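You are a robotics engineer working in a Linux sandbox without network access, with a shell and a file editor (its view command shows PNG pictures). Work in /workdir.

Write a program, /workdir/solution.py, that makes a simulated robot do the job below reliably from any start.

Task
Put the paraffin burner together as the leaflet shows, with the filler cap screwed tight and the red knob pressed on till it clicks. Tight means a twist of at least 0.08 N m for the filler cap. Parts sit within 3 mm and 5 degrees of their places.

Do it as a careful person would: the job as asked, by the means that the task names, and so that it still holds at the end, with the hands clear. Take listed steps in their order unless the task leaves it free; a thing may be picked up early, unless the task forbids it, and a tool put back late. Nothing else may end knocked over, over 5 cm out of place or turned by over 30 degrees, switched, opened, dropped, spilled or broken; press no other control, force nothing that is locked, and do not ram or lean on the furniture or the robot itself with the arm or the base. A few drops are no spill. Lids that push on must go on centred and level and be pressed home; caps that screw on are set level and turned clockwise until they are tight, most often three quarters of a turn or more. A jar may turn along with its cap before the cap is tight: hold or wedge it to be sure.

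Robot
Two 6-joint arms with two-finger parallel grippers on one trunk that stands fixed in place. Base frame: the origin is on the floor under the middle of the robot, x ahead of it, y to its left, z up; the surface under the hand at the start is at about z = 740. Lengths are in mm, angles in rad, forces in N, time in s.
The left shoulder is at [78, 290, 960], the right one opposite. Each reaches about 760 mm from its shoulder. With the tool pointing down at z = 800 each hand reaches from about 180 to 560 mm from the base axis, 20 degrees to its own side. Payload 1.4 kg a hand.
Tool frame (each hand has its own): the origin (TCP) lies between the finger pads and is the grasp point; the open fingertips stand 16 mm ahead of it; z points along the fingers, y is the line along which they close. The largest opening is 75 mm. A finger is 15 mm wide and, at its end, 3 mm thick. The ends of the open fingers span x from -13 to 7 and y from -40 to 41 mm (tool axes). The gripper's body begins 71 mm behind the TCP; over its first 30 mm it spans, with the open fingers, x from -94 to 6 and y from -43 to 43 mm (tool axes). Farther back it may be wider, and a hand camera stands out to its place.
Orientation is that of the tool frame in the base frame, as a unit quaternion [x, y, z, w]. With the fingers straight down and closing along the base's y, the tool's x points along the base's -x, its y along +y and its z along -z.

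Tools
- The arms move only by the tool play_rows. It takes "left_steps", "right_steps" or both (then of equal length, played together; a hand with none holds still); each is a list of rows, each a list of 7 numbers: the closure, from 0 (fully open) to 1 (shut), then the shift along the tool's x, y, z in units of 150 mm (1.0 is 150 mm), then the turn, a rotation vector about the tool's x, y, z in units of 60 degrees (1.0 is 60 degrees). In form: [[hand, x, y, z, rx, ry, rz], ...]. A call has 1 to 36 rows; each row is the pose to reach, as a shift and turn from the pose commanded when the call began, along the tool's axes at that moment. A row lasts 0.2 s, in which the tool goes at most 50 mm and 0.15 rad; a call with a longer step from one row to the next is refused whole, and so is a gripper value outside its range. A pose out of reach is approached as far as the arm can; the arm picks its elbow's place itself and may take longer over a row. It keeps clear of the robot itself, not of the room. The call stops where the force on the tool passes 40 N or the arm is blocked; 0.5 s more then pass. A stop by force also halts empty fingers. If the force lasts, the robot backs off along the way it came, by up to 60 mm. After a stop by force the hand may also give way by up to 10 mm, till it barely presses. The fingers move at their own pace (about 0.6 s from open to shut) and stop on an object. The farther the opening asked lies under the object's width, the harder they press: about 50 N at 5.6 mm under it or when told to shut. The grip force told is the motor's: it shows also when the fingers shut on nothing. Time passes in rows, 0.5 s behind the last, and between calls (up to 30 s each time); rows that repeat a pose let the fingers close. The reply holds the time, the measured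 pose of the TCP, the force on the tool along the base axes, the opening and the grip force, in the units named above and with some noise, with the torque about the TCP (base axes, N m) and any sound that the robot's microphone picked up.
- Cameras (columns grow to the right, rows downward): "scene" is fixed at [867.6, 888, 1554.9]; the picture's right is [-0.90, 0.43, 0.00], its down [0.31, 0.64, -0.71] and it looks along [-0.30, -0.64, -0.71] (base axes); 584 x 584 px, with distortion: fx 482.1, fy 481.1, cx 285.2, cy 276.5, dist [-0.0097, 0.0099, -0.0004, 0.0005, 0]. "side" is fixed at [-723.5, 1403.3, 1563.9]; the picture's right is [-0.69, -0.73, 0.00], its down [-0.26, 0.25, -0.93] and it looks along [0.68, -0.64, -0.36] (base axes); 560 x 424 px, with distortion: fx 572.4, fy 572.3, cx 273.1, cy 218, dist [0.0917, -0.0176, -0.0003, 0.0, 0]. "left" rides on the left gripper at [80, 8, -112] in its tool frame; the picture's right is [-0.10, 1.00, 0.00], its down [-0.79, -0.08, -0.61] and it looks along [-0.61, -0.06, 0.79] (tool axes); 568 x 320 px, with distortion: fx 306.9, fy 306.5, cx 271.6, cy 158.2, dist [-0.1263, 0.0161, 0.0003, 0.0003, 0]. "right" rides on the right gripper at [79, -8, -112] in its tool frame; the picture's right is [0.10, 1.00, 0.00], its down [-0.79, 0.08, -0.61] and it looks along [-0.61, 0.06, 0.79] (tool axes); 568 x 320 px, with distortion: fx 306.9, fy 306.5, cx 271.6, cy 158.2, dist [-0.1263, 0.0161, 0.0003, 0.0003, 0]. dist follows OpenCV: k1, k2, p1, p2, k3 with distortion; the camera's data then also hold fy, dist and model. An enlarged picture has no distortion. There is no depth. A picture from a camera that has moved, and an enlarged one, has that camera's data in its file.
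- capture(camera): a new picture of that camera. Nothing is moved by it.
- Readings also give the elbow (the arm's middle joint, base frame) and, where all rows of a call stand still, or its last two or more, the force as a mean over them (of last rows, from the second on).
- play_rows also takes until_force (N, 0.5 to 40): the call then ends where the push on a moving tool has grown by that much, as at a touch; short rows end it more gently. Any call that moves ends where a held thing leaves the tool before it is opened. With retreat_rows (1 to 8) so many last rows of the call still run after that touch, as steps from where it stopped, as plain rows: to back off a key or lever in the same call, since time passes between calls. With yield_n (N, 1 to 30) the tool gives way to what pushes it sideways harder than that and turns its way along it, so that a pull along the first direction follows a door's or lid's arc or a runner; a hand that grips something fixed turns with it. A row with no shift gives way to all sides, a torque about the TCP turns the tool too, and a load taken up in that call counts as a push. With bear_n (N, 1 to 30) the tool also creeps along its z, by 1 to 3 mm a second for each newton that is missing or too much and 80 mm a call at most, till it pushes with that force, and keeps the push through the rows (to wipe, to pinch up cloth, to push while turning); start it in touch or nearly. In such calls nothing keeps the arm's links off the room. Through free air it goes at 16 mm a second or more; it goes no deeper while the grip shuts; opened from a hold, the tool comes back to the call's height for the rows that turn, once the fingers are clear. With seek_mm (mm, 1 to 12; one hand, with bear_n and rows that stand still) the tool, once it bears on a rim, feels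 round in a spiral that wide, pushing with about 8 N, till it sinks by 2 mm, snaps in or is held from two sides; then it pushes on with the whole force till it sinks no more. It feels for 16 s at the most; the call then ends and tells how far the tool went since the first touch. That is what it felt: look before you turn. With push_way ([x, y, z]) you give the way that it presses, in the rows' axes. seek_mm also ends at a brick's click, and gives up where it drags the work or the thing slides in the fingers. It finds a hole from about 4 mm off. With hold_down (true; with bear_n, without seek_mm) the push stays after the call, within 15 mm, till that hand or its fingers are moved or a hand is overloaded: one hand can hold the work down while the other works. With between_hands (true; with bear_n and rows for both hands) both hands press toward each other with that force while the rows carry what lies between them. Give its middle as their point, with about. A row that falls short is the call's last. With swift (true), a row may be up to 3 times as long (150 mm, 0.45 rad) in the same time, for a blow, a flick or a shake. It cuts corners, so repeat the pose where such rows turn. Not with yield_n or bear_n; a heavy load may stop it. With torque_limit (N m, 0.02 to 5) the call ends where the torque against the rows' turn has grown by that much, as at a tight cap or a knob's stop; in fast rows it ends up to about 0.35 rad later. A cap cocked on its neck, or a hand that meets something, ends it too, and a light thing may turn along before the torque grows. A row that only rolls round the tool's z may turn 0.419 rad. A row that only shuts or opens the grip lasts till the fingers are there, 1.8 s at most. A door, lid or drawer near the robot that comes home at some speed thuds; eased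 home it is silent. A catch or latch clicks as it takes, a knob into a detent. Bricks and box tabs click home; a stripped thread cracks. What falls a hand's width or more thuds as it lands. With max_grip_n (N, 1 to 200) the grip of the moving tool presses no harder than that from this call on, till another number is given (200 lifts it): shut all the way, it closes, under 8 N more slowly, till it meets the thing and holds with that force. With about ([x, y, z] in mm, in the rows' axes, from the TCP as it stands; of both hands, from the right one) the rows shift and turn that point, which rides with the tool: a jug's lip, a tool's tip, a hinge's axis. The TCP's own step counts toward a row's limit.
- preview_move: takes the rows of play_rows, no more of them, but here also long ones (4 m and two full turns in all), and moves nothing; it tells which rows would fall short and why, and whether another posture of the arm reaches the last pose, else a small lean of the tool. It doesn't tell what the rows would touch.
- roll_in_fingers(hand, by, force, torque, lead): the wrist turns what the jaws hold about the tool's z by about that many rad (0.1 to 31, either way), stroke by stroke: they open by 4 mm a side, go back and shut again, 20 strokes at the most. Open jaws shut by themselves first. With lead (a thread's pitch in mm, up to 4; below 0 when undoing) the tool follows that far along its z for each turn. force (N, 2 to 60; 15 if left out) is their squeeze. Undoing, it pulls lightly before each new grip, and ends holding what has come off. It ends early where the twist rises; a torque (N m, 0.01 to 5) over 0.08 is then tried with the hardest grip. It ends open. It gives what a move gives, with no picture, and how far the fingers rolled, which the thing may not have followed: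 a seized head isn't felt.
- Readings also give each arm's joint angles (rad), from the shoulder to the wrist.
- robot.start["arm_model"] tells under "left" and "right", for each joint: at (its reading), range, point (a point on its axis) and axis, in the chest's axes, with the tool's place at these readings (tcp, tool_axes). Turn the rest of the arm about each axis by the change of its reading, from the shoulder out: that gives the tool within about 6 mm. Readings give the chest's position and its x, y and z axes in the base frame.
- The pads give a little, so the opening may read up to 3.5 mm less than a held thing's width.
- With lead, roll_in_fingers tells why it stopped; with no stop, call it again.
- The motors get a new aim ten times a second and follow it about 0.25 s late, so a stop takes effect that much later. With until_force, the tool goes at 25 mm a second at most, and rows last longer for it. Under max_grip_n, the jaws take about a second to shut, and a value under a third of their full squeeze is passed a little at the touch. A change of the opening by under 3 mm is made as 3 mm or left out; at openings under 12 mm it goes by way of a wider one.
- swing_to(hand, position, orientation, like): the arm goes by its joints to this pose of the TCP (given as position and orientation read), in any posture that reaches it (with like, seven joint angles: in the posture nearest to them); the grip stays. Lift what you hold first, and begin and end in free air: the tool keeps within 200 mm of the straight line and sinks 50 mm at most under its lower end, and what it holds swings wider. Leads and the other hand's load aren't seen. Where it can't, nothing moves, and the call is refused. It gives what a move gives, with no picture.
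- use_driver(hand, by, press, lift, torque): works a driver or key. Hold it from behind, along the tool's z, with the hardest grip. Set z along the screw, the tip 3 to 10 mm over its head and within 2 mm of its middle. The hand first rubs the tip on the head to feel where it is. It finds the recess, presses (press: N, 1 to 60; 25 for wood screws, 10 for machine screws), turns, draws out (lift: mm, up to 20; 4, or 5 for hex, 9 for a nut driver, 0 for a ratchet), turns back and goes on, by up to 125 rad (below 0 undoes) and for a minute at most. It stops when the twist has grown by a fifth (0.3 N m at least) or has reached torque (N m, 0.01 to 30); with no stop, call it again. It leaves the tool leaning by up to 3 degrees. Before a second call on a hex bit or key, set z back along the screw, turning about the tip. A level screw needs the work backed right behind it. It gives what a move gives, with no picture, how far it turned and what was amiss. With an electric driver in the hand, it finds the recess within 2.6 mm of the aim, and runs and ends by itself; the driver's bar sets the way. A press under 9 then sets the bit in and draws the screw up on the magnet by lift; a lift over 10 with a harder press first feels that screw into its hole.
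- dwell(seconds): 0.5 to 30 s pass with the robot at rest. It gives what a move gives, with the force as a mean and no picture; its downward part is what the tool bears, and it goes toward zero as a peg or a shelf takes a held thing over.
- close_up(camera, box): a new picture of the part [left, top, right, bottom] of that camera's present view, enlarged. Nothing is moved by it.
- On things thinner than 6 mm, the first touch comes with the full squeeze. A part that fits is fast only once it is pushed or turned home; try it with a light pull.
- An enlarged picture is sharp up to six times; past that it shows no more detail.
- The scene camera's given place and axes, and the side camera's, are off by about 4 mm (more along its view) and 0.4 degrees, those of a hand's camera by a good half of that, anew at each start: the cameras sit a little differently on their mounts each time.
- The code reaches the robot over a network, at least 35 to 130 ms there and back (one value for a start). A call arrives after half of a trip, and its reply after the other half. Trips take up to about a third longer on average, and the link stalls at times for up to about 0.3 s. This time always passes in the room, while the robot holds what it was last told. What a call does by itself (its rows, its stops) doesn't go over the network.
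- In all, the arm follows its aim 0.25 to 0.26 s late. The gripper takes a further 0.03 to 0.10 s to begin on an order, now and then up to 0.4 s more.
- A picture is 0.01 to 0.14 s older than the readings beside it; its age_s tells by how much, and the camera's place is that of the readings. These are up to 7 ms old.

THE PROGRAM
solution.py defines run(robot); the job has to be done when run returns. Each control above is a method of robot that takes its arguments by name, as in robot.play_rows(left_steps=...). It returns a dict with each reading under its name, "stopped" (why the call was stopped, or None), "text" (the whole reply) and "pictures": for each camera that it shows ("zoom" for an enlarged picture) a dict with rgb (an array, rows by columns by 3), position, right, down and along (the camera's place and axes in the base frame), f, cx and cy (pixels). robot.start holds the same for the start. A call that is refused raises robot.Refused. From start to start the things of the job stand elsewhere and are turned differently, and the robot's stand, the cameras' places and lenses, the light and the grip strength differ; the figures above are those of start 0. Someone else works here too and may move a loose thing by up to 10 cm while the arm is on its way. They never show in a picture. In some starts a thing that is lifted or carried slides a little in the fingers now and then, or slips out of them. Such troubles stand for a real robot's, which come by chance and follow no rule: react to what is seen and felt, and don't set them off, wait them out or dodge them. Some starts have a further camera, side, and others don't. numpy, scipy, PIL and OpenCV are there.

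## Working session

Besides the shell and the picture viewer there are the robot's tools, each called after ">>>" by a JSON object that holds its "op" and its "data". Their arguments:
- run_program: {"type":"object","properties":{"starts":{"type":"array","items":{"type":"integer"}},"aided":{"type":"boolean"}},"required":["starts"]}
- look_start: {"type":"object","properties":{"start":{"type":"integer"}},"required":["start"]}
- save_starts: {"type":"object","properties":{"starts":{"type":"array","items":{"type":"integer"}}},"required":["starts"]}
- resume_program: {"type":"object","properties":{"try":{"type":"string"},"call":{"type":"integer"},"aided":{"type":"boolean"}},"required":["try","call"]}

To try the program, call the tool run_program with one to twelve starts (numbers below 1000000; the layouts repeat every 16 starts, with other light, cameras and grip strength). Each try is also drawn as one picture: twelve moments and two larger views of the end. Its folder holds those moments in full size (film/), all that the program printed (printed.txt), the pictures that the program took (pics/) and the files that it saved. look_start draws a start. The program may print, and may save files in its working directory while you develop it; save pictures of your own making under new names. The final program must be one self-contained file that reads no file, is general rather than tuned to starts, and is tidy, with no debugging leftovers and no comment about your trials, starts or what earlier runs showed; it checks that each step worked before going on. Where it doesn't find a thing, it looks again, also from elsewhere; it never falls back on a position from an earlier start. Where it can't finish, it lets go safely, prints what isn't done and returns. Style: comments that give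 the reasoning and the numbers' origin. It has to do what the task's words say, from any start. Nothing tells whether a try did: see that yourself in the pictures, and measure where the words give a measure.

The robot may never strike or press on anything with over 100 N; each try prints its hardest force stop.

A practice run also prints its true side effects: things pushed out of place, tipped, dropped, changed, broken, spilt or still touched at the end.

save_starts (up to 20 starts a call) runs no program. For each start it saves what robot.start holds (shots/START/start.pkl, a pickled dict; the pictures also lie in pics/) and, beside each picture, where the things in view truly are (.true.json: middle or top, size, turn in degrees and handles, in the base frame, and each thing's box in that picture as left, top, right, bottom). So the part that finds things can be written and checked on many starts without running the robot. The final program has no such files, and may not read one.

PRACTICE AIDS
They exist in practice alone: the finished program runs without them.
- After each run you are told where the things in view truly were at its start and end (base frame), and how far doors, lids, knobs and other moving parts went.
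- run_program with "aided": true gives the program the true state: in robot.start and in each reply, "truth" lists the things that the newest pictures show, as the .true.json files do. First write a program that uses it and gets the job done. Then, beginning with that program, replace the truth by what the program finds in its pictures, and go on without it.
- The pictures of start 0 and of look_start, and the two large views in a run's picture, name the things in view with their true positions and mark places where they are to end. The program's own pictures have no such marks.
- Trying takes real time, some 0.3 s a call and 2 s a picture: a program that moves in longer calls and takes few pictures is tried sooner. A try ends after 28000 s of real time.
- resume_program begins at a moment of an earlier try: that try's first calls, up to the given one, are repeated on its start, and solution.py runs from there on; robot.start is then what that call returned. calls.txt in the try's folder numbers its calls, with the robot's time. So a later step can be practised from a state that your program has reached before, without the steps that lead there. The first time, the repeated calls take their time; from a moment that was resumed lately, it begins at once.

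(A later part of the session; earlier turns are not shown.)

>>> {"op": "run_program", "data": {"starts": [18,23,28,33,38,41,46,51], "aided": true}}

```text
start 18: the program ran to its end; ended at 2713 s after 1089 calls; force stops 0; side effects: none; picture: runs/032_start18/film.png
truly, at the start (base frame, mm): paraffin burner tank middle [503.0, 260.0, 791.0], turned -82.0 degrees; burner wick middle [517.0, -58.0, 762.0], turned 91.0 degrees; burner collar middle [280.0, -26.0, 758.0], turned 19.0 degrees; narrow flame tube middle [621.0, -186.0, 773.0], turned -85.0 degrees; wide flame tube middle [318.0, 357.0, 780.0], turned -165.0 degrees; burner jacket middle [269.0, 243.0, 780.0], turned -6.0 degrees; flame spreader middle [335.0, 138.0, 754.0], turned -174.0 degrees; burner leg middle [454.0, -82.0, 819.0], turned -90.0 degrees; burner leg middle [454.0, -132.0, 819.0], turned -90.0 degrees; burner leg middle [454.0, -182.0, 819.0], turned -90.0 degrees; pot stand middle [405.0, 540.0, 753.0], turned 174.0 degrees; filler cap middle [521.0, 52.0, 749.0], turned -94.0 degrees; wick knob middle [341.0, 233.0, 749.0], turned -79.0 degrees; leg holder middle [454.0, -132.0, 756.0], turned -90.0 degrees
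truly, at the end (base frame, mm): paraffin burner tank middle [503.0, 260.0, 791.0], turned -82.0 degrees; burner wick middle [503.0, 260.0, 817.0], turned -174.0 degrees; burner collar middle [504.0, 260.0, 813.0], turned 70.0 degrees; narrow flame tube middle [503.0, 260.0, 868.0], turned -20.0 degrees; wide flame tube middle [503.0, 260.0, 863.0], turned 162.0 degrees; burner jacket middle [503.0, 261.0, 857.0], turned 49.0 degrees; flame spreader middle [503.0, 260.0, 905.0], turned -148.0 degrees; burner leg middle [577.0, 270.0, 865.0], turned -152.0 degrees; burner leg middle [475.0, 191.0, 864.0], turned -146.0 degrees; burner leg middle [458.0, 319.0, 864.0], turned -35.0 degrees; pot stand middle [503.0, 260.0, 933.0], turned 158.0 degrees; filler cap middle [442.0, 252.0, 806.0], turned -73.0 degrees; wick knob middle [541.0, 211.0, 811.0], turned -77.0 degrees; leg holder middle [453.0, -129.0, 756.0], turned -90.0 degrees
At the leg: the leg slipped out of the fingers.
At the leg: the leg slipped out of the fingers.

start 23: the program ran to its end; ended at 4010 s after 1349 calls; force stops 0; side effects: none; picture: runs/032_start23/film.png
truly, at the start (base frame, mm): paraffin burner tank middle [571.0, 139.0, 791.0], turned -3.0 degrees; burner wick middle [667.0, -34.0, 762.0], turned 138.0 degrees; burner collar middle [573.0, -77.0, 758.0], turned 69.0 degrees; narrow flame tube middle [628.0, -198.0, 773.0], turned -48.0 degrees; wide flame tube middle [553.0, 301.0, 780.0], turned 158.0 degrees; burner jacket middle [424.0, -386.0, 780.0], turned -134.0 degrees; flame spreader middle [444.0, -78.0, 754.0], turned 30.0 degrees; burner leg middle [457.0, -176.0, 819.0], turned -112.0 degrees; burner leg middle [438.0, -222.0,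 819.0], turned -112.0 degrees; burner leg middle [420.0, -269.0, 819.0], turned -112.0 degrees; pot stand middle [482.0, 492.0, 753.0], turned -137.0 degrees; filler cap middle [406.0, 11.0, 749.0], turned -140.0 degrees; wick knob middle [442.0, 277.0, 749.0], turned -11.0 degrees; leg holder middle [438.0, -222.0, 756.0], turned -112.0 degrees
truly, at the end (base frame, mm): paraffin burner tank middle [571.0, 139.0, 791.0], turned -3.0 degrees; burner wick middle [570.0, 139.0, 817.0], turned 174.0 degrees; burner collar middle [571.0, 139.0, 813.0], turned 83.0 degrees; narrow flame tube middle [570.0, 138.0, 868.0], turned -47.0 degrees; wide flame tube middle [571.0, 139.0, 863.0], turned 139.0 degrees; burner jacket middle [572.0, 139.0, 857.0], turned -64.0 degrees; flame spreader middle [570.0, 138.0, 905.0], turned 58.0 degrees; burner leg middle [633.0, 99.0, 864.0], turned 172.0 degrees; burner leg middle [575.0, 212.0, 864.0], turned -66.0 degrees; burner leg middle [481.0, 43.0, 778.0], turned 179.0 degrees; pot stand middle [482.0, 492.0, 753.0], turned -137.0 degrees; filler cap middle [567.0, 77.0, 806.0], turned -125.0 degrees; wick knob middle [626.0, 167.0, 811.0], turned -8.0 degrees; leg holder middle [436.0, -220.0, 756.0], turned -111.0 degrees
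At the leg: the leg slipped out of the fingers.
At the leg: the leg slipped out of the fingers.
At the leg: the leg is nowhere to be seen.
At the leg: the leg is nowhere to be seen.
At the leg: the leg is nowhere to be seen.

start 28: the program ran to its end; ended at 2658 s after 1132 calls; force stops 0; side effects: none; picture: runs/032_start28/film.png
truly, at the start (base frame, mm): paraffin burner tank middle [551.0, 160.0, 791.0], turned -88.0 degrees; burner wick middle [549.0, -336.0, 762.0], turned 97.0 degrees; burner collar middle [490.0, -66.0, 758.0], turned 60.0 degrees; narrow flame tube middle [577.0, -223.0, 773.0], turned 113.0 degrees; wide flame tube middle [687.0, 358.0, 780.0], turned -87.0 degrees; burner jacket middle [615.0, -78.0, 780.0], turned 51.0 degrees; flame spreader middle [460.0, 25.0, 754.0], turned 156.0 degrees; burner leg middle [452.0, -171.0, 819.0], turned -64.0 degrees; burner leg middle [474.0, -216.0, 819.0], turned -64.0 degrees; burner leg middle [496.0, -261.0, 819.0], turned -64.0 degrees; pot stand middle [563.0, 612.0, 753.0], turned 158.0 degrees; filler cap middle [431.0, 416.0, 749.0], turned 40.0 degrees; wick knob middle [377.0, 183.0, 749.0], turned -173.0 degrees; leg holder middle [474.0, -216.0, 756.0], turned -64.0 degrees
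truly, at the end (base frame, mm): paraffin burner tank middle [550.0, 160.0, 791.0], turned -89.0 degrees; burner wick middle [551.0, 160.0, 817.0], turned 130.0 degrees; burner collar middle [550.0, 160.0, 813.0], turned 85.0 degrees; narrow flame tube middle [550.0, 161.0, 868.0], turned -152.0 degrees; wide flame tube middle [550.0, 160.0, 863.0], turned -110.0 degrees; burner jacket middle [549.0, 160.0, 857.0], turned 69.0 degrees; flame spreader middle [551.0, 160.0, 905.0], turned 175.0 degrees; burner leg middle [624.0, 162.0, 864.0], turned 72.0 degrees; burner leg middle [514.0, 95.0, 864.0], turned 75.0 degrees; burner leg middle [512.0, 224.0, 864.0], turned -21.0 degrees; pot stand middle [551.0, 161.0, 933.0], turned 151.0 degrees; filler cap middle [488.0, 159.0, 806.0], turned -12.0 degrees; wick knob middle [582.0, 107.0, 811.0], turned -173.0 degrees; leg holder middle [471.0, -212.0, 756.0], turned -64.0 degrees
At the wide tube: the left arm was stopped on its way: stopped in row 6 (left hand): the held thing left the tool; the commanded pose is now the measured one.
At the wide tube: the wide tube slipped out of the fingers.
At the leg: the leg slipped out of the fingers.
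At the leg: the leg slipped out of the fingers.

start 33: the program ran to its end; ended at 2784 s after 1150 calls; force stops 0; side effects: none; picture: runs/032_start33/film.png
truly, at the start (base frame, mm): paraffin burner tank middle [436.0, 219.0, 791.0], turned -52.0 degrees; burner wick middle [482.0, -118.0, 762.0], turned 156.0 degrees; burner collar middle [329.0, -26.0, 758.0], turned 84.0 degrees; narrow flame tube middle [392.0, -211.0, 773.0], turned -111.0 degrees; wide flame tube middle [627.0, 216.0, 780.0], turned 158.0 degrees; burner jacket middle [629.0, -431.0, 780.0], turned -62.0 degrees; flame spreader middle [756.0, -305.0, 754.0], turned -106.0 degrees; burner leg middle [442.0, -326.0, 819.0], turned -61.0 degrees; burner leg middle [466.0, -370.0, 819.0], turned -61.0 degrees; burner leg middle [491.0, -414.0, 819.0], turned -61.0 degrees; pot stand middle [653.0, 494.0, 753.0], turned 143.0 degrees; filler cap middle [430.0, -1.0, 749.0], turned 88.0 degrees; wick knob middle [528.0, -56.0, 749.0], turned -115.0 degrees; leg holder middle [466.0, -370.0, 756.0], turned -61.0 degrees
truly, at the end (base frame, mm): paraffin burner tank middle [436.0, 219.0, 791.0], turned -52.0 degrees; burner wick middle [436.0, 219.0, 817.0], turned -172.0 degrees; burner collar middle [436.0, 219.0, 813.0], turned 118.0 degrees; narrow flame tube middle [436.0, 220.0, 868.0], turned -67.0 degrees; wide flame tube middle [437.0, 220.0, 863.0], turned -177.0 degrees; burner jacket middle [437.0, 220.0, 857.0], turned 50.0 degrees; flame spreader middle [436.0, 220.0, 905.0], turned -50.0 degrees; burner leg middle [495.0, 264.0, 864.0], turned 30.0 degrees; burner leg middle [446.0, 146.0, 864.0], turned -24.0 degrees; burner leg middle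 [368.0, 247.0, 864.0], turned 77.0 degrees; pot stand middle [436.0, 219.0, 933.0], turned -172.0 degrees; filler cap middle [387.0, 181.0, 806.0], turned 108.0 degrees; wick knob middle [493.0, 195.0, 811.0], turned -90.0 degrees; leg holder middle [464.0, -368.0, 756.0], turned -61.0 degrees
At the leg: the leg slipped out of the fingers.
At the leg: the leg slipped out of the fingers.

start 38: the program ran to its end; ended at 9878 s after 15275 calls; force stops 0; side effects: none; picture: runs/032_start38/film.png
truly, at the start (base frame, mm): paraffin burner tank middle [570.0, 270.0, 791.0], turned -90.0 degrees; burner wick middle [541.0, 95.0, 762.0], turned 83.0 degrees; burner collar middle [372.0, 53.0, 758.0], turned 122.0 degrees; narrow flame tube middle [503.0, -161.0, 773.0], turned 116.0 degrees; wide flame tube middle [404.0, 325.0, 780.0], turned 32.0 degrees; burner jacket middle [399.0, 166.0, 780.0], turned -163.0 degrees; flame spreader middle [483.0, -88.0, 754.0], turned -118.0 degrees; burner leg middle [607.0, -72.0, 819.0], turned -70.0 degrees; burner leg middle [624.0, -119.0, 819.0], turned -70.0 degrees; burner leg middle [642.0, -166.0, 819.0], turned -70.0 degrees; pot stand middle [526.0, 622.0, 753.0], turned 30.0 degrees; filler cap middle [341.0, 451.0, 749.0], turned 144.0 degrees; wick knob middle [539.0, 428.0, 749.0], turned 114.0 degrees; leg holder middle [624.0, -119.0, 756.0], turned -70.0 degrees
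truly, at the end (base frame, mm): paraffin burner tank middle [570.0, 270.0, 791.0], turned -90.0 degrees; burner wick middle [541.0, 95.0, 762.0], turned 83.0 degrees; burner collar middle [372.0, 53.0, 758.0], turned 122.0 degrees; narrow flame tube middle [503.0, -161.0, 773.0], turned 116.0 degrees; wide flame tube middle [404.0, 325.0, 780.0], turned 32.0 degrees; burner jacket middle [399.0, 166.0, 780.0], turned -163.0 degrees; flame spreader middle [483.0, -88.0, 754.0], turned -118.0 degrees; burner leg middle [607.0, -72.0, 819.0], turned -70.0 degrees; burner leg middle [624.0, -119.0, 819.0], turned -70.0 degrees; burner leg middle [642.0, -166.0, 819.0], turned -70.0 degrees; pot stand middle [526.0, 622.0, 753.0], turned 30.0 degrees; filler cap middle [341.0, 451.0, 749.0], turned 144.0 degrees; wick knob middle [539.0, 428.0, 749.0], turned 114.0 degrees
At the knob: the knob isn't where it was.
At the knob: the knob isn't where it was.
At the knob: the knob isn't where it was.
At the knob: the knob isn't where it was.
At the knob: the knob isn't where it was.
At the knob: the knob isn't where it was.
At the knob: the knob isn't where it was.
At the knob: the knob isn't where it was.
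At the knob: the knob isn't where it was.
At the knob: the knob isn't where it was.
At the knob: the knob isn't where it was.

start 41: the program ran to its end; ended at 2997 s after 1253 calls; force stops 0; side effects: none; picture: runs/032_start41/film.png
truly, at the start (base frame, mm): paraffin burner tank middle [568.0, 281.0, 791.0], turned -95.0 degrees; burner wick middle [331.0, 119.0, 762.0], turned -77.0 degrees; burner collar middle [763.0, -175.0, 758.0], turned -142.0 degrees; narrow flame tube middle [459.0, 139.0, 773.0], turned -6.0 degrees; wide flame tube middle [517.0, 474.0, 780.0], turned -17.0 degrees; burner jacket middle [688.0, -79.0, 780.0], turned 3.0 degrees; flame spreader middle [534.0, 128.0, 754.0], turned -112.0 degrees; burner leg middle [455.0, -96.0, 819.0], turned -72.0 degrees; burner leg middle [470.0, -144.0, 819.0], turned -72.0 degrees; burner leg middle [485.0, -192.0, 819.0], turned -72.0 degrees; pot stand middle [404.0, 695.0, 753.0], turned -50.0 degrees; filler cap middle [420.0, 335.0, 749.0], turned 37.0 degrees; wick knob middle [412.0, 209.0, 749.0], turned 137.0 degrees; leg holder middle [470.0, -144.0, 756.0], turned -72.0 degrees
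truly, at the end (base frame, mm): paraffin burner tank middle [569.0, 281.0, 791.0], turned -94.0 degrees; burner wick middle [569.0, 281.0, 817.0], turned -43.0 degrees; burner collar middle [568.0, 281.0, 813.0], turned -47.0 degrees; narrow flame tube middle [568.0, 281.0, 868.0], turned 5.0 degrees; wide flame tube middle [568.0, 281.0, 863.0], turned -38.0 degrees; burner jacket middle [569.0, 282.0, 857.0], turned 67.0 degrees; flame spreader middle [568.0, 280.0, 905.0], turned -95.0 degrees; burner leg middle [643.0, 275.0, 864.0], turned -35.0 degrees; burner leg middle [537.0, 348.0, 864.0], turned 80.0 degrees; burner leg middle [527.0, 220.0, 864.0], turned -40.0 degrees; pot stand middle [569.0, 281.0, 933.0], turned -94.0 degrees; filler cap middle [507.0, 286.0, 806.0], turned 30.0 degrees; wick knob middle [595.0, 225.0, 811.0], turned 158.0 degrees; leg holder middle [468.0, -139.0, 756.0], turned -72.0 degrees
At the collar: the left arm was stopped on its way: stopped in row 14 (left hand): the held thing left the tool; the commanded pose is now the measured one.
At the collar: the collar slipped out of the fingers.
At the leg: the leg slipped out of the fingers.
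At the leg: the leg slipped out of the fingers.

start 46: the program ran to its end; ended at 2963 s after 1202 calls; force stops 0; side effects: none; picture: runs/032_start46/film.png
truly, at the start (base frame, mm): paraffin burner tank middle [517.0, 268.0, 791.0], turned -89.0 degrees; burner wick middle [534.0, 73.0, 762.0], turned -175.0 degrees; burner collar middle [258.0, -88.0, 758.0], turned -157.0 degrees; narrow flame tube middle [399.0, 135.0, 773.0], turned 34.0 degrees; wide flame tube middle [314.0, 222.0, 780.0], turned 87.0 degrees; burner jacket middle [718.0, -75.0, 780.0], turned 179.0 degrees; flame spreader middle [410.0, -250.0, 754.0], turned -40.0 degrees; burner leg middle [487.0, -147.0, 819.0], turned -84.0 degrees; burner leg middle [492.0, -197.0, 819.0], turned -84.0 degrees; burner leg middle [498.0, -247.0, 819.0], turned -84.0 degrees; pot stand middle [597.0, 585.0, 753.0], turned -142.0 degrees; filler cap middle [378.0, 421.0, 749.0], turned 31.0 degrees; wick knob middle [283.0, 290.0, 749.0], turned -66.0 degrees; leg holder middle [492.0, -197.0, 756.0], turned -84.0 degrees
truly, at the end (base frame, mm): paraffin burner tank middle [517.0, 268.0, 791.0], turned -89.0 degrees; burner wick middle [517.0, 268.0, 817.0], turned -156.0 degrees; burner collar middle [517.0, 267.0, 813.0], turned -110.0 degrees; narrow flame tube middle [517.0, 268.0, 868.0], turned 55.0 degrees; wide flame tube middle [517.0, 268.0, 863.0], turned 116.0 degrees; burner jacket middle [517.0, 268.0, 857.0], turned -118.0 degrees; flame spreader middle [517.0, 268.0, 905.0], turned 10.0 degrees; burner leg middle [591.0, 269.0, 864.0], turned -41.0 degrees; burner leg middle [481.0, 203.0, 864.0], turned -24.0 degrees; burner leg middle [479.0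, 331.0, 864.0], turned -19.0 degrees; pot stand middle [517.0, 267.0, 933.0], turned 152.0 degrees; filler cap middle [455.0, 267.0, 806.0], turned 6.0 degrees; wick knob middle [548.0, 215.0, 811.0], turned -15.0 degrees; leg holder middle [490.0, -192.0, 756.0], turned -84.0 degrees
At the collar: the collar isn't where it was.
At the leg: the leg slipped out of the fingers.
At the leg: the leg slipped out of the fingers.

start 51: the program ran to its end; ended at 2777 s after 1062 calls; force stops 0; side effects: none; picture: runs/032_start51/film.png
truly, at the start (base frame, mm): paraffin burner tank middle [303.0, 526.0, 791.0], turned 34.0 degrees; burner wick middle [594.0, 398.0, 762.0], turned 129.0 degrees; burner collar middle [196.0, 275.0, 758.0], turned -118.0 degrees; narrow flame tube middle [752.0, 389.0, 773.0], turned 50.0 degrees; wide flame tube middle [7.0, 533.0, 780.0], turned -4.0 degrees; burner jacket middle [477.0, 395.0, 780.0], turned 11.0 degrees; flame spreader middle [395.0, 37.0, 754.0], turned -87.0 degrees; burner leg middle [549.0, 200.0, 819.0], turned -51.0 degrees; burner leg middle [581.0, 162.0, 819.0], turned -51.0 degrees; burner leg middle [613.0, 123.0, 819.0], turned -51.0 degrees; pot stand middle [102.0, 791.0, 753.0], turned 10.0 degrees; filler cap middle [87.0, 459.0, 749.0], turned -98.0 degrees; wick knob middle [243.0, 380.0, 749.0], turned 20.0 degrees; leg holder middle [581.0, 162.0, 756.0], turned -51.0 degrees; burner leaflet middle [540.0, 669.0, 873.0], turned -41.0 degrees
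truly, at the end (base frame, mm): paraffin burner tank middle [304.0, 526.0, 791.0], turned 34.0 degrees; burner wick middle [304.0, 526.0, 817.0], turned 152.0 degrees; burner collar middle [304.0, 526.0, 813.0], turned -137.0 degrees; narrow flame tube middle [305.0, 526.0, 868.0], turned 57.0 degrees; wide flame tube middle [304.0, 527.0, 863.0], turned -50.0 degrees; burner jacket middle [304.0, 526.0, 857.0], turned 42.0 degrees; flame spreader middle [304.0, 527.0, 905.0], turned -4.0 degrees; burner leg middle [378.0, 531.0, 864.0], turned 27.0 degrees; burner leg middle [263.0, 588.0, 864.0], turned -77.0 degrees; burner leg middle [271.0, 459.0, 864.0], turned -10.0 degrees; pot stand middle [303.0, 526.0, 933.0], turned -86.0 degrees; filler cap middle [338.0, 474.0, 806.0], turned -147.0 degrees; wick knob middle [331.0, 581.0, 811.0], turned 28.0 degrees; burner leaflet middle [540.0, 669.0, 873.0], turned -41.0 degrees
At the leg: the leg slipped out of the fingers.
At the leg: the leg isn't where it was.
At the leg: the leg slipped out of the fingers.
```

```bash
cd /workdir && ls runs/032_start38 && wc -l runs/032_start38/log.txt runs/032_start38/calls.txt && head -c 5000 runs/032_start38/log.txt && echo ---- && head -30 runs/032_start38/calls.txt | cut -c1-200
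```

```text
calls.txt
film
film.png
log.txt
n001.jpg
n001.pkl
n002.jpg
n002.pkl
n003.jpg
n003.pkl
n004.jpg
n004.pkl
n005.jpg
n005.pkl
n006.jpg
n006.pkl
n007.jpg
n007.pkl
n008.jpg
n008.pkl
n009.jpg
n009.pkl
n010.jpg
n010.pkl
n011.jpg
n011.pkl
n012.jpg
n012.pkl
n013.jpg
n013.pkl
n014.jpg
n014.pkl
n015.jpg
n015.pkl
n016.jpg
n016.pkl
n017.jpg
n017.pkl
n018.jpg
n018.pkl
n019.jpg
n019.pkl
n020.jpg
n020.pkl
n021.jpg
n021.pkl
n022.jpg
n022.pkl
n023.jpg
n023.pkl
n024.jpg
n024.pkl
n025.jpg
n025.pkl
n026.jpg
n026.pkl
n027.jpg
n027.pkl
n028.jpg
n028.pkl
n029.jpg
n029.pkl
n030.jpg
n030.pkl
n031.jpg
n031.pkl
n032.jpg
n032.pkl
n033.jpg
n033.pkl
n034.jpg
n034.pkl
n035.jpg
n035.pkl
n036.jpg
n036.pkl
n037.jpg
n037.pkl
n038.jpg
n038.pkl
n039.jpg
n039.pkl
n040.jpg
n040.pkl
n041.jpg
n041.pkl
n042.jpg
n042.pkl
n043.jpg
n043.pkl
n044.jpg
n044.pkl
n045.jpg
n045.pkl
n046.jpg
n046.pkl
n047.jpg
n047.pkl
n048.jpg
n048.pkl
n049.jpg
n049.pkl
n050.jpg
n050.pkl
n051.jpg
n051.pkl
n052.jpg
n052.pkl
n053.jpg
n053.pkl
n054.jpg
n054.pkl
n055.jpg
n055.pkl
n056.jpg
n056.pkl
n057.jpg
n057.pkl
n058.jpg
n058.pkl
n059.jpg
n059.pkl
n060.jpg
n060.pkl
n061.jpg
n061.pkl
n062.jpg
n062.pkl
n063.jpg
n063.pkl
n064.jpg
n064.pkl
n065.jpg
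n065.pkl
n066.jpg
n066.pkl
n067.jpg
n067.pkl
n068.jpg
n068.pkl
n069.jpg
n069.pkl
n070.jpg
n070.pkl
n071.jpg
n071.pkl
n072.jpg
n072.pkl
n073.jpg
n073.pkl
n074.jpg
n074.pkl
n075.jpg
n075.pkl
n076.jpg
n076.pkl
n077.jpg
n077.pkl
n078.jpg
n078.pkl
n079.jpg
n079.pkl
n080.jpg
n080.pkl
n081.jpg
n081.pkl
n082.jpg
n082.pkl
n083.jpg
n083.pkl
n084.jpg
n084.pkl
n085.jpg
n085.pkl
n086.jpg
n086.pkl
n087.jpg
n087.pkl
n088.jpg
n088.pkl
n089.jpg
n089.pkl
n090.jpg
n090.pkl
n091.jpg
n091.pkl
n092.jpg
n092.pkl
n093.jpg
n093.pkl
n094.jpg
n094.pkl
n095.jpg
n095.pkl
n096.jpg
n096.pkl
n097.jpg
n097.pkl
n098.jpg
n098.pkl
n099.jpg
n099.pkl
n100.jpg
n100.pkl
n101.jpg
n101.pkl
n102.jpg
n102.pkl
n103.jpg
n103.pkl
n104.jpg
n104.pkl
n105.jpg
n105.pkl
n106.jpg
n106.pkl
n107.jpg
n107.pkl
n108.jpg
n108.pkl
n109.jpg
n109.pkl
n110.jpg
n110.pkl
n111.jpg
n111.pkl
n112.jpg
n112.pkl
n113.jpg
n113.pkl
n114.jpg
n114.pkl
n115.jpg
n115.pkl
n116.jpg
n116.pkl
n117.jpg
n117.pkl
n118.jpg
n118.pkl
n119.jpg
n119.pkl
n120.jpg
n120.pkl
n121.jpg
n121.pkl
n122.jpg
n122.pkl
n123.jpg
n123.pkl
n124.jpg
n124.pkl
n125.jpg
n125.pkl
n126.jpg
n126.pkl
n127.jpg
n127.pkl
n128.jpg
n128.pkl
pics
printed.txt
solution.py
   8516 runs/032_start38/log.txt
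   8715 runs/032_start38/calls.txt
  17231 total
[    0|  13    5] #1 spot tank 0.65 624
[    0|  13    5] tank [586.34 269.87 740.07] -1.05 [0] 1.57
[    6|  15    5]   REPLY left ['left hand out of reach, approached as far as the arm can: row 1 (row 1: joint 4 at its end (1 is at the shoulder); short by 9.0 mm and 0.0 rad)']
[    7|  15    5]   REPLY left ['left hand out of reach, approached as far as the arm can: row 1 (row 1: joint 4 at its end (1 is at the shoulder); short by 8.0 mm and 0.035 rad)']
[    8|  16    5]   REPLY left ['left hand out of reach, approached as far as the arm can: row 1 (row 1: joint 4 at its end (1 is at the shoulder); short by 8.0 mm and 0.035 rad)']
[    8|  16    5]   REPLY left ['left hand out of reach, approached as far as the arm can: row 1 (row 1: joint 4 at its end (1 is at the shoulder); short by 8.0 mm and 0.035 rad)']
[   10|  17    5]   REPLY left ['left hand out of reach, approached as far as the arm can: row 1 (row 1: joint 4 at its end (1 is at the shoulder); short by 7.0 mm and 0.052 rad)']
[   10|  17    5]   REPLY left ['left hand out of reach, approached as far as the arm can: row 1 (row 1: joint 4 at its end (1 is at the shoulder); short by 8.0 mm and 0.035 rad)']
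[   11|  18    5]   REPLY left ['left hand out of reach, approached as far as the arm can: row 1 (row 1: joint 4 at its end (1 is at the shoulder); short by 8.0 mm and 0.035 rad)']
[   12|  18    5]   REPLY left ['left hand out of reach, approached as far as the arm can: row 1 (row 1: joint 4 at its end (1 is at the shoulder); short by 8.0 mm and 0.035 rad)']
[   13|  19    5]   REPLY left ['left hand out of reach, approached as far as the arm can: row 1 (row 1: joint 4 at its end (1 is at the shoulder); short by 8.0 mm and 0.035 rad)']
[   14|  20    5]   REPLY left ['left hand out of reach, approached as far as the arm can: row 1 (row 1: joint 4 at its end (1 is at the shoulder); short by 7.0 mm and 0.052 rad)']
[   15|  20    5]   REPLY left ['left hand out of reach, approached as far as the arm can: row 1 (row 1: joint 4 at its end (1 is at the shoulder); short by 8.0 mm and 0.035 rad)']
[   16|  20    5]   REPLY left ['left hand out of reach, approached as far as the arm can: row 1 (row 1: joint 4 at its end (1 is at the shoulder); short by 8.0 mm and 0.035 rad)']
[   17|  21    5]   REPLY left ['left hand out of reach, approached as far as the arm can: row 1 (row 1: joint 4 at its end (1 is at the shoulder); short by 8.0 mm and 0.035 rad)']
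[   18|  21    5]   REPLY left ['left hand out of reach, approached as far as the arm can: row 1 (row 1: joint 4 at its end (1 is at the shoulder); short by 8.0 mm and 0.035 rad)']
[   18|  22    6]   REPLY left ['left hand out of reach, approached as far as the arm can: row 1 (row 1: joint 4 at its end (1 is at the shoulder); short by 8.0 mm and 0.052 rad)']
[   19|  23    6]   REPLY left ['left hand out of reach, approached as far as the arm can: row 1 (row 1: joint 4 at its end (1 is at the shoulder); short by 7.0 mm and 0.035 rad)']
[   20|  23    6]   REPLY left ['left hand out of reach, approached as far as the arm can: row 1 (row 1: joint 4 at its end (1 is at the shoulder); short by 8.0 mm and 0.035 rad)']
[   21|  24    6]   REPLY left ['left hand out of reach, approached as far as the arm can: row 1 (row 1: joint 4 at its end (1 is at the shoulder); short by 8.0 mm and 0.035 rad)']
[   22|  24    6]   REPLY left ['left hand out of reach, approached as far as the arm can: row 1 (row 1: joint 4 at its end (1 is at the shoulder); short by 8.0 mm and 0.035 rad)']
[   23|  25    6]   REPLY left ['left hand out of reach, approached as far as the arm can: row 1 (row 1: joint 4 at its end (1 is at the shoulder); short by 9.0 mm and 0.052 rad)']
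[   24|  25    6]   REPLY left ['left hand out of reach, approached as far as the arm can: row 1 (row 1: joint 4 at its end (1 is at the shoulder); short by 9.0 mm and 0.035 rad)']
[   25|  26    6]   REPLY left ['left hand out of reach, approached as far as the arm can: row 1 (row 1: joint 4 at its end (1 is at the shoulder); short by 8.0 mm and 0.035 rad)']
[   26|  26    6]   REPLY left ['left hand out of reach, approached as far as the arm can: row 1 (row 1: joint 4 at its end (1 is at the shoulder); short by 8.0 mm and 0.035 rad)']
[   27|  27    6]   REPLY left ['left hand out of reach, approached as far as the arm can: row 1 (row 1: joint 4 at its end (1 is at the shoulder); short by 8.0 mm and 0.035 rad)']
[   28|  27    6]   REPLY left ['left hand out of reach, approached as far as the arm can: row 1 (row 1: joint 4 at its end (1 is at the shoulder); short by 8.0 mm and 0.052 rad)']
[   28|  28    6]   REPLY left ['left hand out of reach, approached as far as the arm can: row 1 (row 1: joint 4 at its end (1 is at the shoulder); short by 8.0 mm and 0.035 rad)']
[   29|  28    6]   REPLY left ['left hand out of reach, approached as far as the arm can: row 1 (row 1: joint 4 at its end (1 is at the shoulder); short by 7.0 mm and 0.035 rad)']
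[   30|  29   ----
1 0.3 s capture
2 3.0 s close_up
3 5.8 s play_rows
4 6.8 s play_rows
5 7.6 s play_rows
6 8.5 s play_rows
7 9.5 s play_rows
8 10.4 s play_rows
9 11.3 s play_rows
10 12.2 s play_rows
11 13.1 s play_rows
12 14.0 s play_rows
13 14.9 s play_rows
14 15.8 s play_rows
15 16.7 s play_rows
16 17.6 s play_rows
17 18.5 s play_rows
18 19.4 s play_rows
19 20.3 s play_rows
20 21.1 s play_rows
21 22.0 s play_rows
22 23.0 s play_rows
23 23.9 s play_rows
24 24.8 s play_rows
25 25.7 s play_rows
26 26.6 s play_rows
27 27.5 s play_rows
28 28.4 s play_rows
29 29.3 s play_rows
30 30.2 s play_rows
```

```bash
cd /workdir && wc -l src/*.py && cat src/i_job.py
```

```text
   166 src/a_kin.py
   403 src/b_vis.py
    70 src/c_parts.py
    72 src/d_cal.py
   246 src/e_arm.py
   270 src/f_room.py
   326 src/g_eyes.py
   330 src/h_hands.py
   305 src/i_job.py
  2188 total


# ---------------------------------------------------------------- the job

class Job(Hands):
    """Putting the parts onto the tank: one hand brings a part, the other one watches from the side."""

    def check_tank(self, arm, swing=0.0):
        """Measure the tank anew: it is light, and someone may have moved it."""
        burner = [self.tank] + [part for part in self.parts if part.placed]
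        for each, aside in ((arm, 0), (arm, 0.6), (arm, -0.6), (self.room.other(arm), 0)):
            if self.face(each, apply(self.tank.T, [0, 0, 60]), swing + aside, 0.5, 330, burner) and self.sight_tank(each):
                return
        raise Trouble("the tank doesn't show")

    def anchored(self, arm, points, pivot, turn=0.0, least=60):
        """A view of these points, its camera placed by the tank in it; what the arm reads wrong then drops out."""
        view = self.look(arm, points, 12, [self.tank])
        # On fewer than 450 edge points the fit can be some mm off, so a wider picture helps out.
        scant = len(view.edges(self.tank.shape, self.tank.T, 2.0)[0]) < 450
        views = [view] + ([self.look(arm, self.tank.outline(self.tank.T), 12, [self.tank])] if scant else [])
        fit = locate(views, self.tank.shape, self.tank.T, 12, spread(2.5, 0.3, 0.5 + 57 * turn, pivot), spins(0.03, turn), 1.0)
        DBG['anchor'] = DBG.get('anchor', [])[-3:] + [fit.support, fit.count * (-1 if scant else 1), apply(fit.T, pivot) - apply(self.tank.T, pivot)]
        if fit.support < 0.25 or fit.count < least * len(views):
            note("no tank", views, [(self.tank.shape, fit.T)], *DBG['anchor'][-3:])
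            return None
        view.error = self.tank.T @ inv(fit.T)
        view.T, view.hiders[self.tank] = view.error @ view.T, self.tank.T
        return view

    def mouth(self, part):
        """The point just over where a part has to go in."""
        return apply(self.tank.T, [*part.seat[:2], part.mouth + 4])

    def sight(self, arm, part, reach):
        """See a held part against the tank from two sides; gives what takes its pose as read to the true one."""
        self.check_load(arm)
        other, pivot, radius = self.room.other(arm), np.r_[part.seat[:2], part.mouth], part.corners[-1, 0] + 6
        below = apply(self.tank.T, [pivot + [*around(radius, a), z] for a in (0, 90, 180, 270) for z in (0, -25)])
        points = np.vstack([part.outline(arm.T @ arm.hold), below])
        views = own, _ = [self.anchored(each, points, pivot) for each in (arm, other)]
        if not own:
            # A hand that leans far looks over the tank; the other one then has to see both sides.
            self.sight_load(arm, part)
            swing = wrap(facing(other.T) - other.bearing(self.mouth(part)))
            if self.face(other, self.mouth(part), -0.8 * np.sign(swing), 0.5, 230):
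                views.append(self.anchored(other, points, pivot))
        views = [view for view in views if view]
        if not views:
            raise Trouble("the tank isn't where it was")
        for view in views:
            view.hiders.pop(part)
        tool = own.error @ arm.T if own else arm.T
        fit = self.find_load(views, part, tool, arm.hold, [reach, 2 if own else reach, reach])
        rel = inv(self.tank.T) @ fit.T # DBG
        note('sight ' + part.name, views, [(self.tank.shape, self.tank.T), (part.shape, fit.T)], *DBG['anchor'], '| part', fit.support, fit.count, 'dhold', twist_between(arm.hold, inv(tool) @ fit.T) * [1, 1, 1, 57, 57, 57])
        say('    off', rel[:3, 3] - pivot, 'tilt', np.degrees(rel[:2, 2]), 'sd', np.sqrt(np.diag(fit.cov)) * [1, 1, 1, 57, 57, 57] if fit.count else None)
        if fit.support < 0.25 * part.crisp:
            raise Trouble("the %s doesn't show in the fingers" % part.name)
        arm.hold = inv(tool) @ fit.T if own else arm.hold
        return fit.T @ inv(arm.T @ arm.hold)

    def align(self, arm, part, S):
        """Bring a held part upright and right over the mouth of its seat; gives the error of the readings there."""
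        H, planned = raised(S, part.mouth - part.seat[2] + 6), arm.hold
        error = self.sight(arm, part, 10)
        if np.linalg.norm(twist_between(planned, arm.hold)[3:]) > 0.12:
            raise Trouble("the %s has turned in the fingers" % part.name)
        arm.approach(inv(error) @ raised(H, 8) @ inv(arm.hold))
        for _ in range(3):
            arm.settle(inv(error) @ H @ inv(arm.hold), 0.7)
            expected, error = error @ arm.T @ arm.hold, self.sight(arm, part, 5)
            miss = twist_between(expected, error @ arm.T @ arm.hold)
            # The tightest fits, wick and collar, are still led in from 1 mm off.
            if np.hypot(*miss[:2]) < 1.0 and np.linalg.norm(miss[3:6 - part.round]) < 0.02:
                break
        arm.settle(inv(error) @ raised(H, -2) @ inv(arm.hold), 0.5)
        return error

    def insert(self, arm, part, S, error):
        """Lower an aligned part into its seat and press it home; False if it won't go."""
        if part.shape is KNOB:
            # Its spring begins right in the mouth. Pushed hard, the arm reads too low, so only the click tells.
            self.lower(arm, S, error, lambda z: 1)
            T = arm.T
            for push in self.PUSHES[5:]:
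                if not arm.clicked:
                    arm.go(T, lag=arm.yielding(push), stride=6)
                    self.check_load(arm)
                    say('    press', push, (inv(S) @ error @ arm.T @ arm.hold)[:3, 3], arm.force)
            return arm.clicked
        thread = 5.0 if part.shape is CAP else 0      # the cap stops where its thread begins
        home, depth = raised(S, thread), part.mouth - part.seat[2] - thread
        for aside, nearly in ((1.0, 2.5), (1.5, 1.5), (np.inf, 1.0)):
            # A part that still stands on the rim is never forced; one that is nearly home needs no more than a nudge.
            if self.lower(arm, home, error, lambda z: 7 if z > depth - 4 else 24 if z > nearly else 1) > 3:
                return False
            # It may have slid in the fingers instead of going in, and the play of stacked parts adds up to nearly 3 mm.
            error = self.sight(arm, part, 6)
            x, y, z = (inv(home) @ error @ arm.T @ arm.hold)[:3, 3]
            if z < 2.0 and np.hypot(x, y) < aside:
                return True
            if z < 2.0:
                arm.settle(inv(error) @ raised(home, 3) @ inv(arm.hold), 0.7)
        return False

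    def mount(self, arm, part):
        """Put the part in a hand onto the burner."""
        other = self.room.other(arm)
        self.check_tank(other)
        cost, S = self.mounting(arm, part, arm.hold)
        if cost == np.inf or not self.travel(arm, raised(S, self.over(part)) @ inv(arm.hold)):
            raise part.snag("mount", arm, arm.hold, "there is no way to bring the %s to its place" % part.name)
        self.check_load(arm)
        # The other camera tells most when it looks square to this one's heading.
        swing = wrap(facing(arm.T) - other.chain.side * np.pi / 2 - other.bearing(self.mouth(part)))
        self.face(other, self.mouth(part), np.clip(swing, -0.6, 0.6), 0.5, 230)
        hover, arm.clicked = arm.T, False
        try:
            if not self.insert(arm, part, S, self.align(arm, part, S)):
                raise Trouble("the %s won't go into its place" % part.name)
        except Trouble as trouble:
            arm.go(raised(arm.T, hover[2, 3] - arm.T[2, 3]), stride=6.0)
            raise part.snag("mount", arm, arm.hold, trouble)
        self.let_go(arm)
        part.T, part.placed = self.seat(part), True

    def stroke(self, part):
        """The arm and the poses for the longest clockwise stroke on the cap; best with the hand upright and the elbow bent."""
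        swings, body, choices = np.radians(np.arange(120, -121, -10)), hand_balls(part.opening), []
        for arm in self.arms:
            for pitch in PITCHES:
                poses = [pinch(apply(part.T, part.grip), arm.bearing(part.T[:3, 3]) + swing, pitch, False) for swing in swings]
                clear = [self.room.risk(arm, [G, backed(G, 25), backed(G, 55)], body) < 14 for G in poses]
                for elbow in (BENT, 0):
                    free = [ok and arm.joints(G)[2] > elbow for ok, G in zip(clear, poses)]
                    merit = 8 * elbow - 10 * abs(pitch) - part.wariness("take", arm, inv(poses[0]))
                    spans = np.split(np.arange(len(free)), np.flatnonzero(np.diff(free)) + 1)
                    choices += [(merit + len(s), arm, poses[s[0]:s[-1] + 1]) for s in spans if free[s[0]] and len(s) > 3]
        if not choices:
            raise Trouble("there is no room to turn the filler cap")
        return max(choices, key=lambda choice: choice[0])[1:]

    def screw(self, part):
        """Turn the cap clockwise, 10 degrees at a time, till it is tight; tells how many steps that took.

        The joints' friction is as large as the 0.08 N m that are asked, so the twist reading has to pass 0.2. Or the
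        other hand sees the tank turn along: that takes a twist of 0.2 or more, as the tank has to drag the arm with it.
        """
        self.check_tank(max(self.arms, key=lambda arm: np.linalg.norm(arm.T[:3, 3] - self.seat(part)[:3, 3])))
        part.T, part.missing = raised(self.seat(part), 3), False      # halfway down the thread
        arm, poses = self.stroke(part)
        other, hold = self.room.other(arm), inv(pinch(part.grip, 0, pitch_of(poses[0]), False))
        say("screw", arm.name, np.degrees(pitch_of(poses[0])), len(poses))
        if not self.travel(arm, backed(poses[0], 55), part.opening):
            raise part.snag("take", arm, hold, "there is no way to the filler cap")
        for distance in (400, 520, 640):
            self.face(other, apply(self.tank.T, [0, 0, 60]), 0, 0.5, distance, [self.tank])
            if self.room.gaps(arm, [arm.joints(G) for G in poses], arm.body())[-1].min() > 15:
                break
        else:
            self.park(other)
        part.T = raised(poses[0] @ hold, 2)
        self.close_in(arm, part, hold)
        centre = apply(part.T, part.grip)
        centre[2] = apply(self.seat(part), part.grip)[2] + 2
        poses = [pinch(centre, facing(G), pitch_of(G), False) for G in poses]
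        points, pivot = self.tank.outline(self.tank.T), [0, 0, 60]
        start, twists = self.anchored(other, points, pivot, least=350), [0.0] * 3

        def tight(G):
            arm.go(G, lag=arm.yielding(4))
            twists.append(arm.reply[arm.name + "_moment"][2])
            say('  turn', len(twists), arm.T[:3, 3] - G[:3, 3], 'M', arm.reply[arm.name + '_moment'], 'F', arm.force, 'dq', arm.lag * 1000, 'w', arm.width)
            if not part.fills(arm.width):
                raise Trouble("the fingers came off the filler cap")
            if start and np.mean(twists[-2:]) > 0.1:      # running free, it reads about 0.05
                now = self.anchored(other, points, pivot, 0.2, 350)
                say('     tank turned', now and np.degrees(heading_of((now.error @ inv(start.error))[:, 0])), DBG['anchor'][-3:])
                if now and heading_of((now.error @ inv(start.error))[:, 0]) > 0.035:
                    return True
            # The thread has just over two turns, so after 100 steps the pads have long been slipping on a tight cap.
            return min(twists[-2:]) > 0.2 or np.mean(twists[-4:]) > 0.2 or len(twists) > 100

        try:
            while not any(tight(G) for G in poses[1:]):
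                arm.go(arm.T)
                arm.fingers(part.ajar)
                arm.go(*[raised(G, 3) for G in poses[::-1]], lag=arm.trim)
                arm.settle(raised(poses[0], 1.5), 1.5)
                arm.fingers(0)
        finally:
            arm.go(arm.T)
            arm.fingers(part.opening)
            self.back_off(arm, 55)
            self.check_tank(other)
            part.T = self.seat(part)
        return len(twists) - 3

    def inspect(self, part):
        """Where a part lies that was let go of on its seat, as both hands see it; None if it doesn't show."""
        S = part.T = self.seat(part)
        points = np.vstack([part.outline(raised(S, height)) for height in (-15, 10)])
        views = [view for view in (self.anchored(arm, points, part.seat) for arm in self.arms) if view]
        for view in views:
            view.hiders.pop(part)
        leans, spin = [pose(R=rot(w)) for w in lattice([0.14, 0.14, 0], 0.07)], 0.01 if part.round else 1
        fit = locate(views, part.shape, S, [3, 3, 8], spread([2, 2, 8], 2, spin))
        if fit.support < 0.35 * part.crisp:
            askew = locate(views, part.shape, raised(S, 10), [8, 8, 22], spread([5, 5, 15], 8, spin), leans, 1.3, 6)
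            fit = askew if askew.support > 1.2 * fit.support else fit
        rel = inv(S) @ fit.T # DBG
        if views: note('after ' + part.name, views, [(self.tank.shape, self.tank.T), (part.shape, fit.T)], fit.support, fit.count, rel[:3, 3], np.degrees(rel[:2, 2]), *DBG['anchor'])
        say('TRUTH', truth_rel(self.robot, part))
        return fit.T if fit.support > 0.3 * part.crisp else None

    def finish(self, part):
        """Check that a part is down on its seat, which leaves it under 3 mm of play; a doubt gets a second look.

        A quarter turn of the cap is 0.6 mm. If it stands higher than that, it is tried once more.
        """
        highest = 0.6 if part.shape is CAP and self.screw(part) > 8 else 2.2
        near, far = sorted(self.arms, key=lambda arm: np.linalg.norm(arm.T[:3, 3] - apply(self.seat(part), part.grip)))
        for looks in ([(near, 0)], [(far, 0.3 * far.chain.side), (near, -0.5 * near.chain.side)]):
            for look in looks:
                self.check_tank(*look)
            T = self.inspect(part)
            miss = np.zeros(6) if T is None else twist_between(self.seat(part), T)
            home = miss[2] < highest and np.hypot(*miss[:2]) < 3.5 and np.hypot(*miss[3:5]) < np.radians(4)
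            if home and T is not None:
                break
        if not home:
            part.T, part.placed = T, part.shape is CAP
            raise Trouble("the %s isn't home" % part.name)
        # Only the parts in the middle have more play than the pictures have error.
        self.tank.shape += part.shape.at(*part.seat + miss[:3] * [1, 1, 0] * (not part.seat[:2].any()))
        part.T, part.done = None, True

    def step(self, part):
        """One move toward having a part in its place."""
        if part.placed:
            return self.finish(part)
        for arm in self.arms:
            self.check_load(arm)
            if arm.load:
                direct = self.mounting(arm, part, arm.hold)[0]
                if direct < self.ways(part)[1].min() + self.DETOUR + 3 or not self.set_down(arm, self.relays(part), direct):
                    self.mount(arm, part)
                return
        if part.T is None or any(thing.last is not None for thing in self.room.things):
            for arm in self.arms:
                self.back_off(arm, self.calibration.table + 200 - arm.T[2, 3])
            self.search()
        like = [each for each in self.parts if each.shape is part.shape and each.T is not None]
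        if not like:
            raise DeadEnd("the %s is nowhere to be seen" % part.name)
        source, arm, hold = self.plan([part] if part in like and part.slot is None else like)
        for name in ("T", "slot", "missing", "last", "leans", "fallen"):       # any leg will do for any socket
            vars(source)[name], vars(part)[name] = vars(part)[name], vars(source)[name]
        self.take(arm, part, hold)

    def assemble(self):
        """The parts in order; if one can't be put in place, those after it are left where they are."""
        self.calibrate()
        self.search()
        for part in self.parts:
            if part is self.legs[0]:
                # The far legs first, so that no hand has to reach over one.
                base = min((arm.chain.base for arm in self.arms), key=lambda base: np.linalg.norm(base - self.tank.T[:3, 3]))
                seats = sorted((leg.seat for leg in self.legs), key=lambda seat: -np.linalg.norm(apply(self.tank.T, seat) - base))
                for leg, seat in zip(self.legs, seats):
                    leg.seat = seat
            troubles = 0
            for _ in range(30):
                try:
                    self.step(part)
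                except Trouble as trouble:
                    troubles += trouble.weight
                    print("At the %s: %s." % (part.name, trouble))
                    say("TROUBLE", part.name, trouble)
                if part.done or troubles > 10:
                    break
            if not part.done:
                return

    def withdraw(self):
        """Stand down whatever is still held and take the hands away."""
        for arm in self.arms:
            try:
                if arm.load:
                    self.set_down(arm, [(0, S) for S in self.spots(arm.load)])
                self.park(arm)
            except (Trouble, self.robot.Refused) as trouble:
                print("On leaving: %s." % trouble)


def run(robot):
    job = Job(robot)
    try:
        job.assemble()
    except (Trouble, robot.Refused) as trouble:
        print("Given up: %s." % trouble)
    job.withdraw()
    left = [part.name for part in job.parts if not part.done]
    print("Not in place: %s." % ", ".join(left) if left else "The burner is put together.")
```

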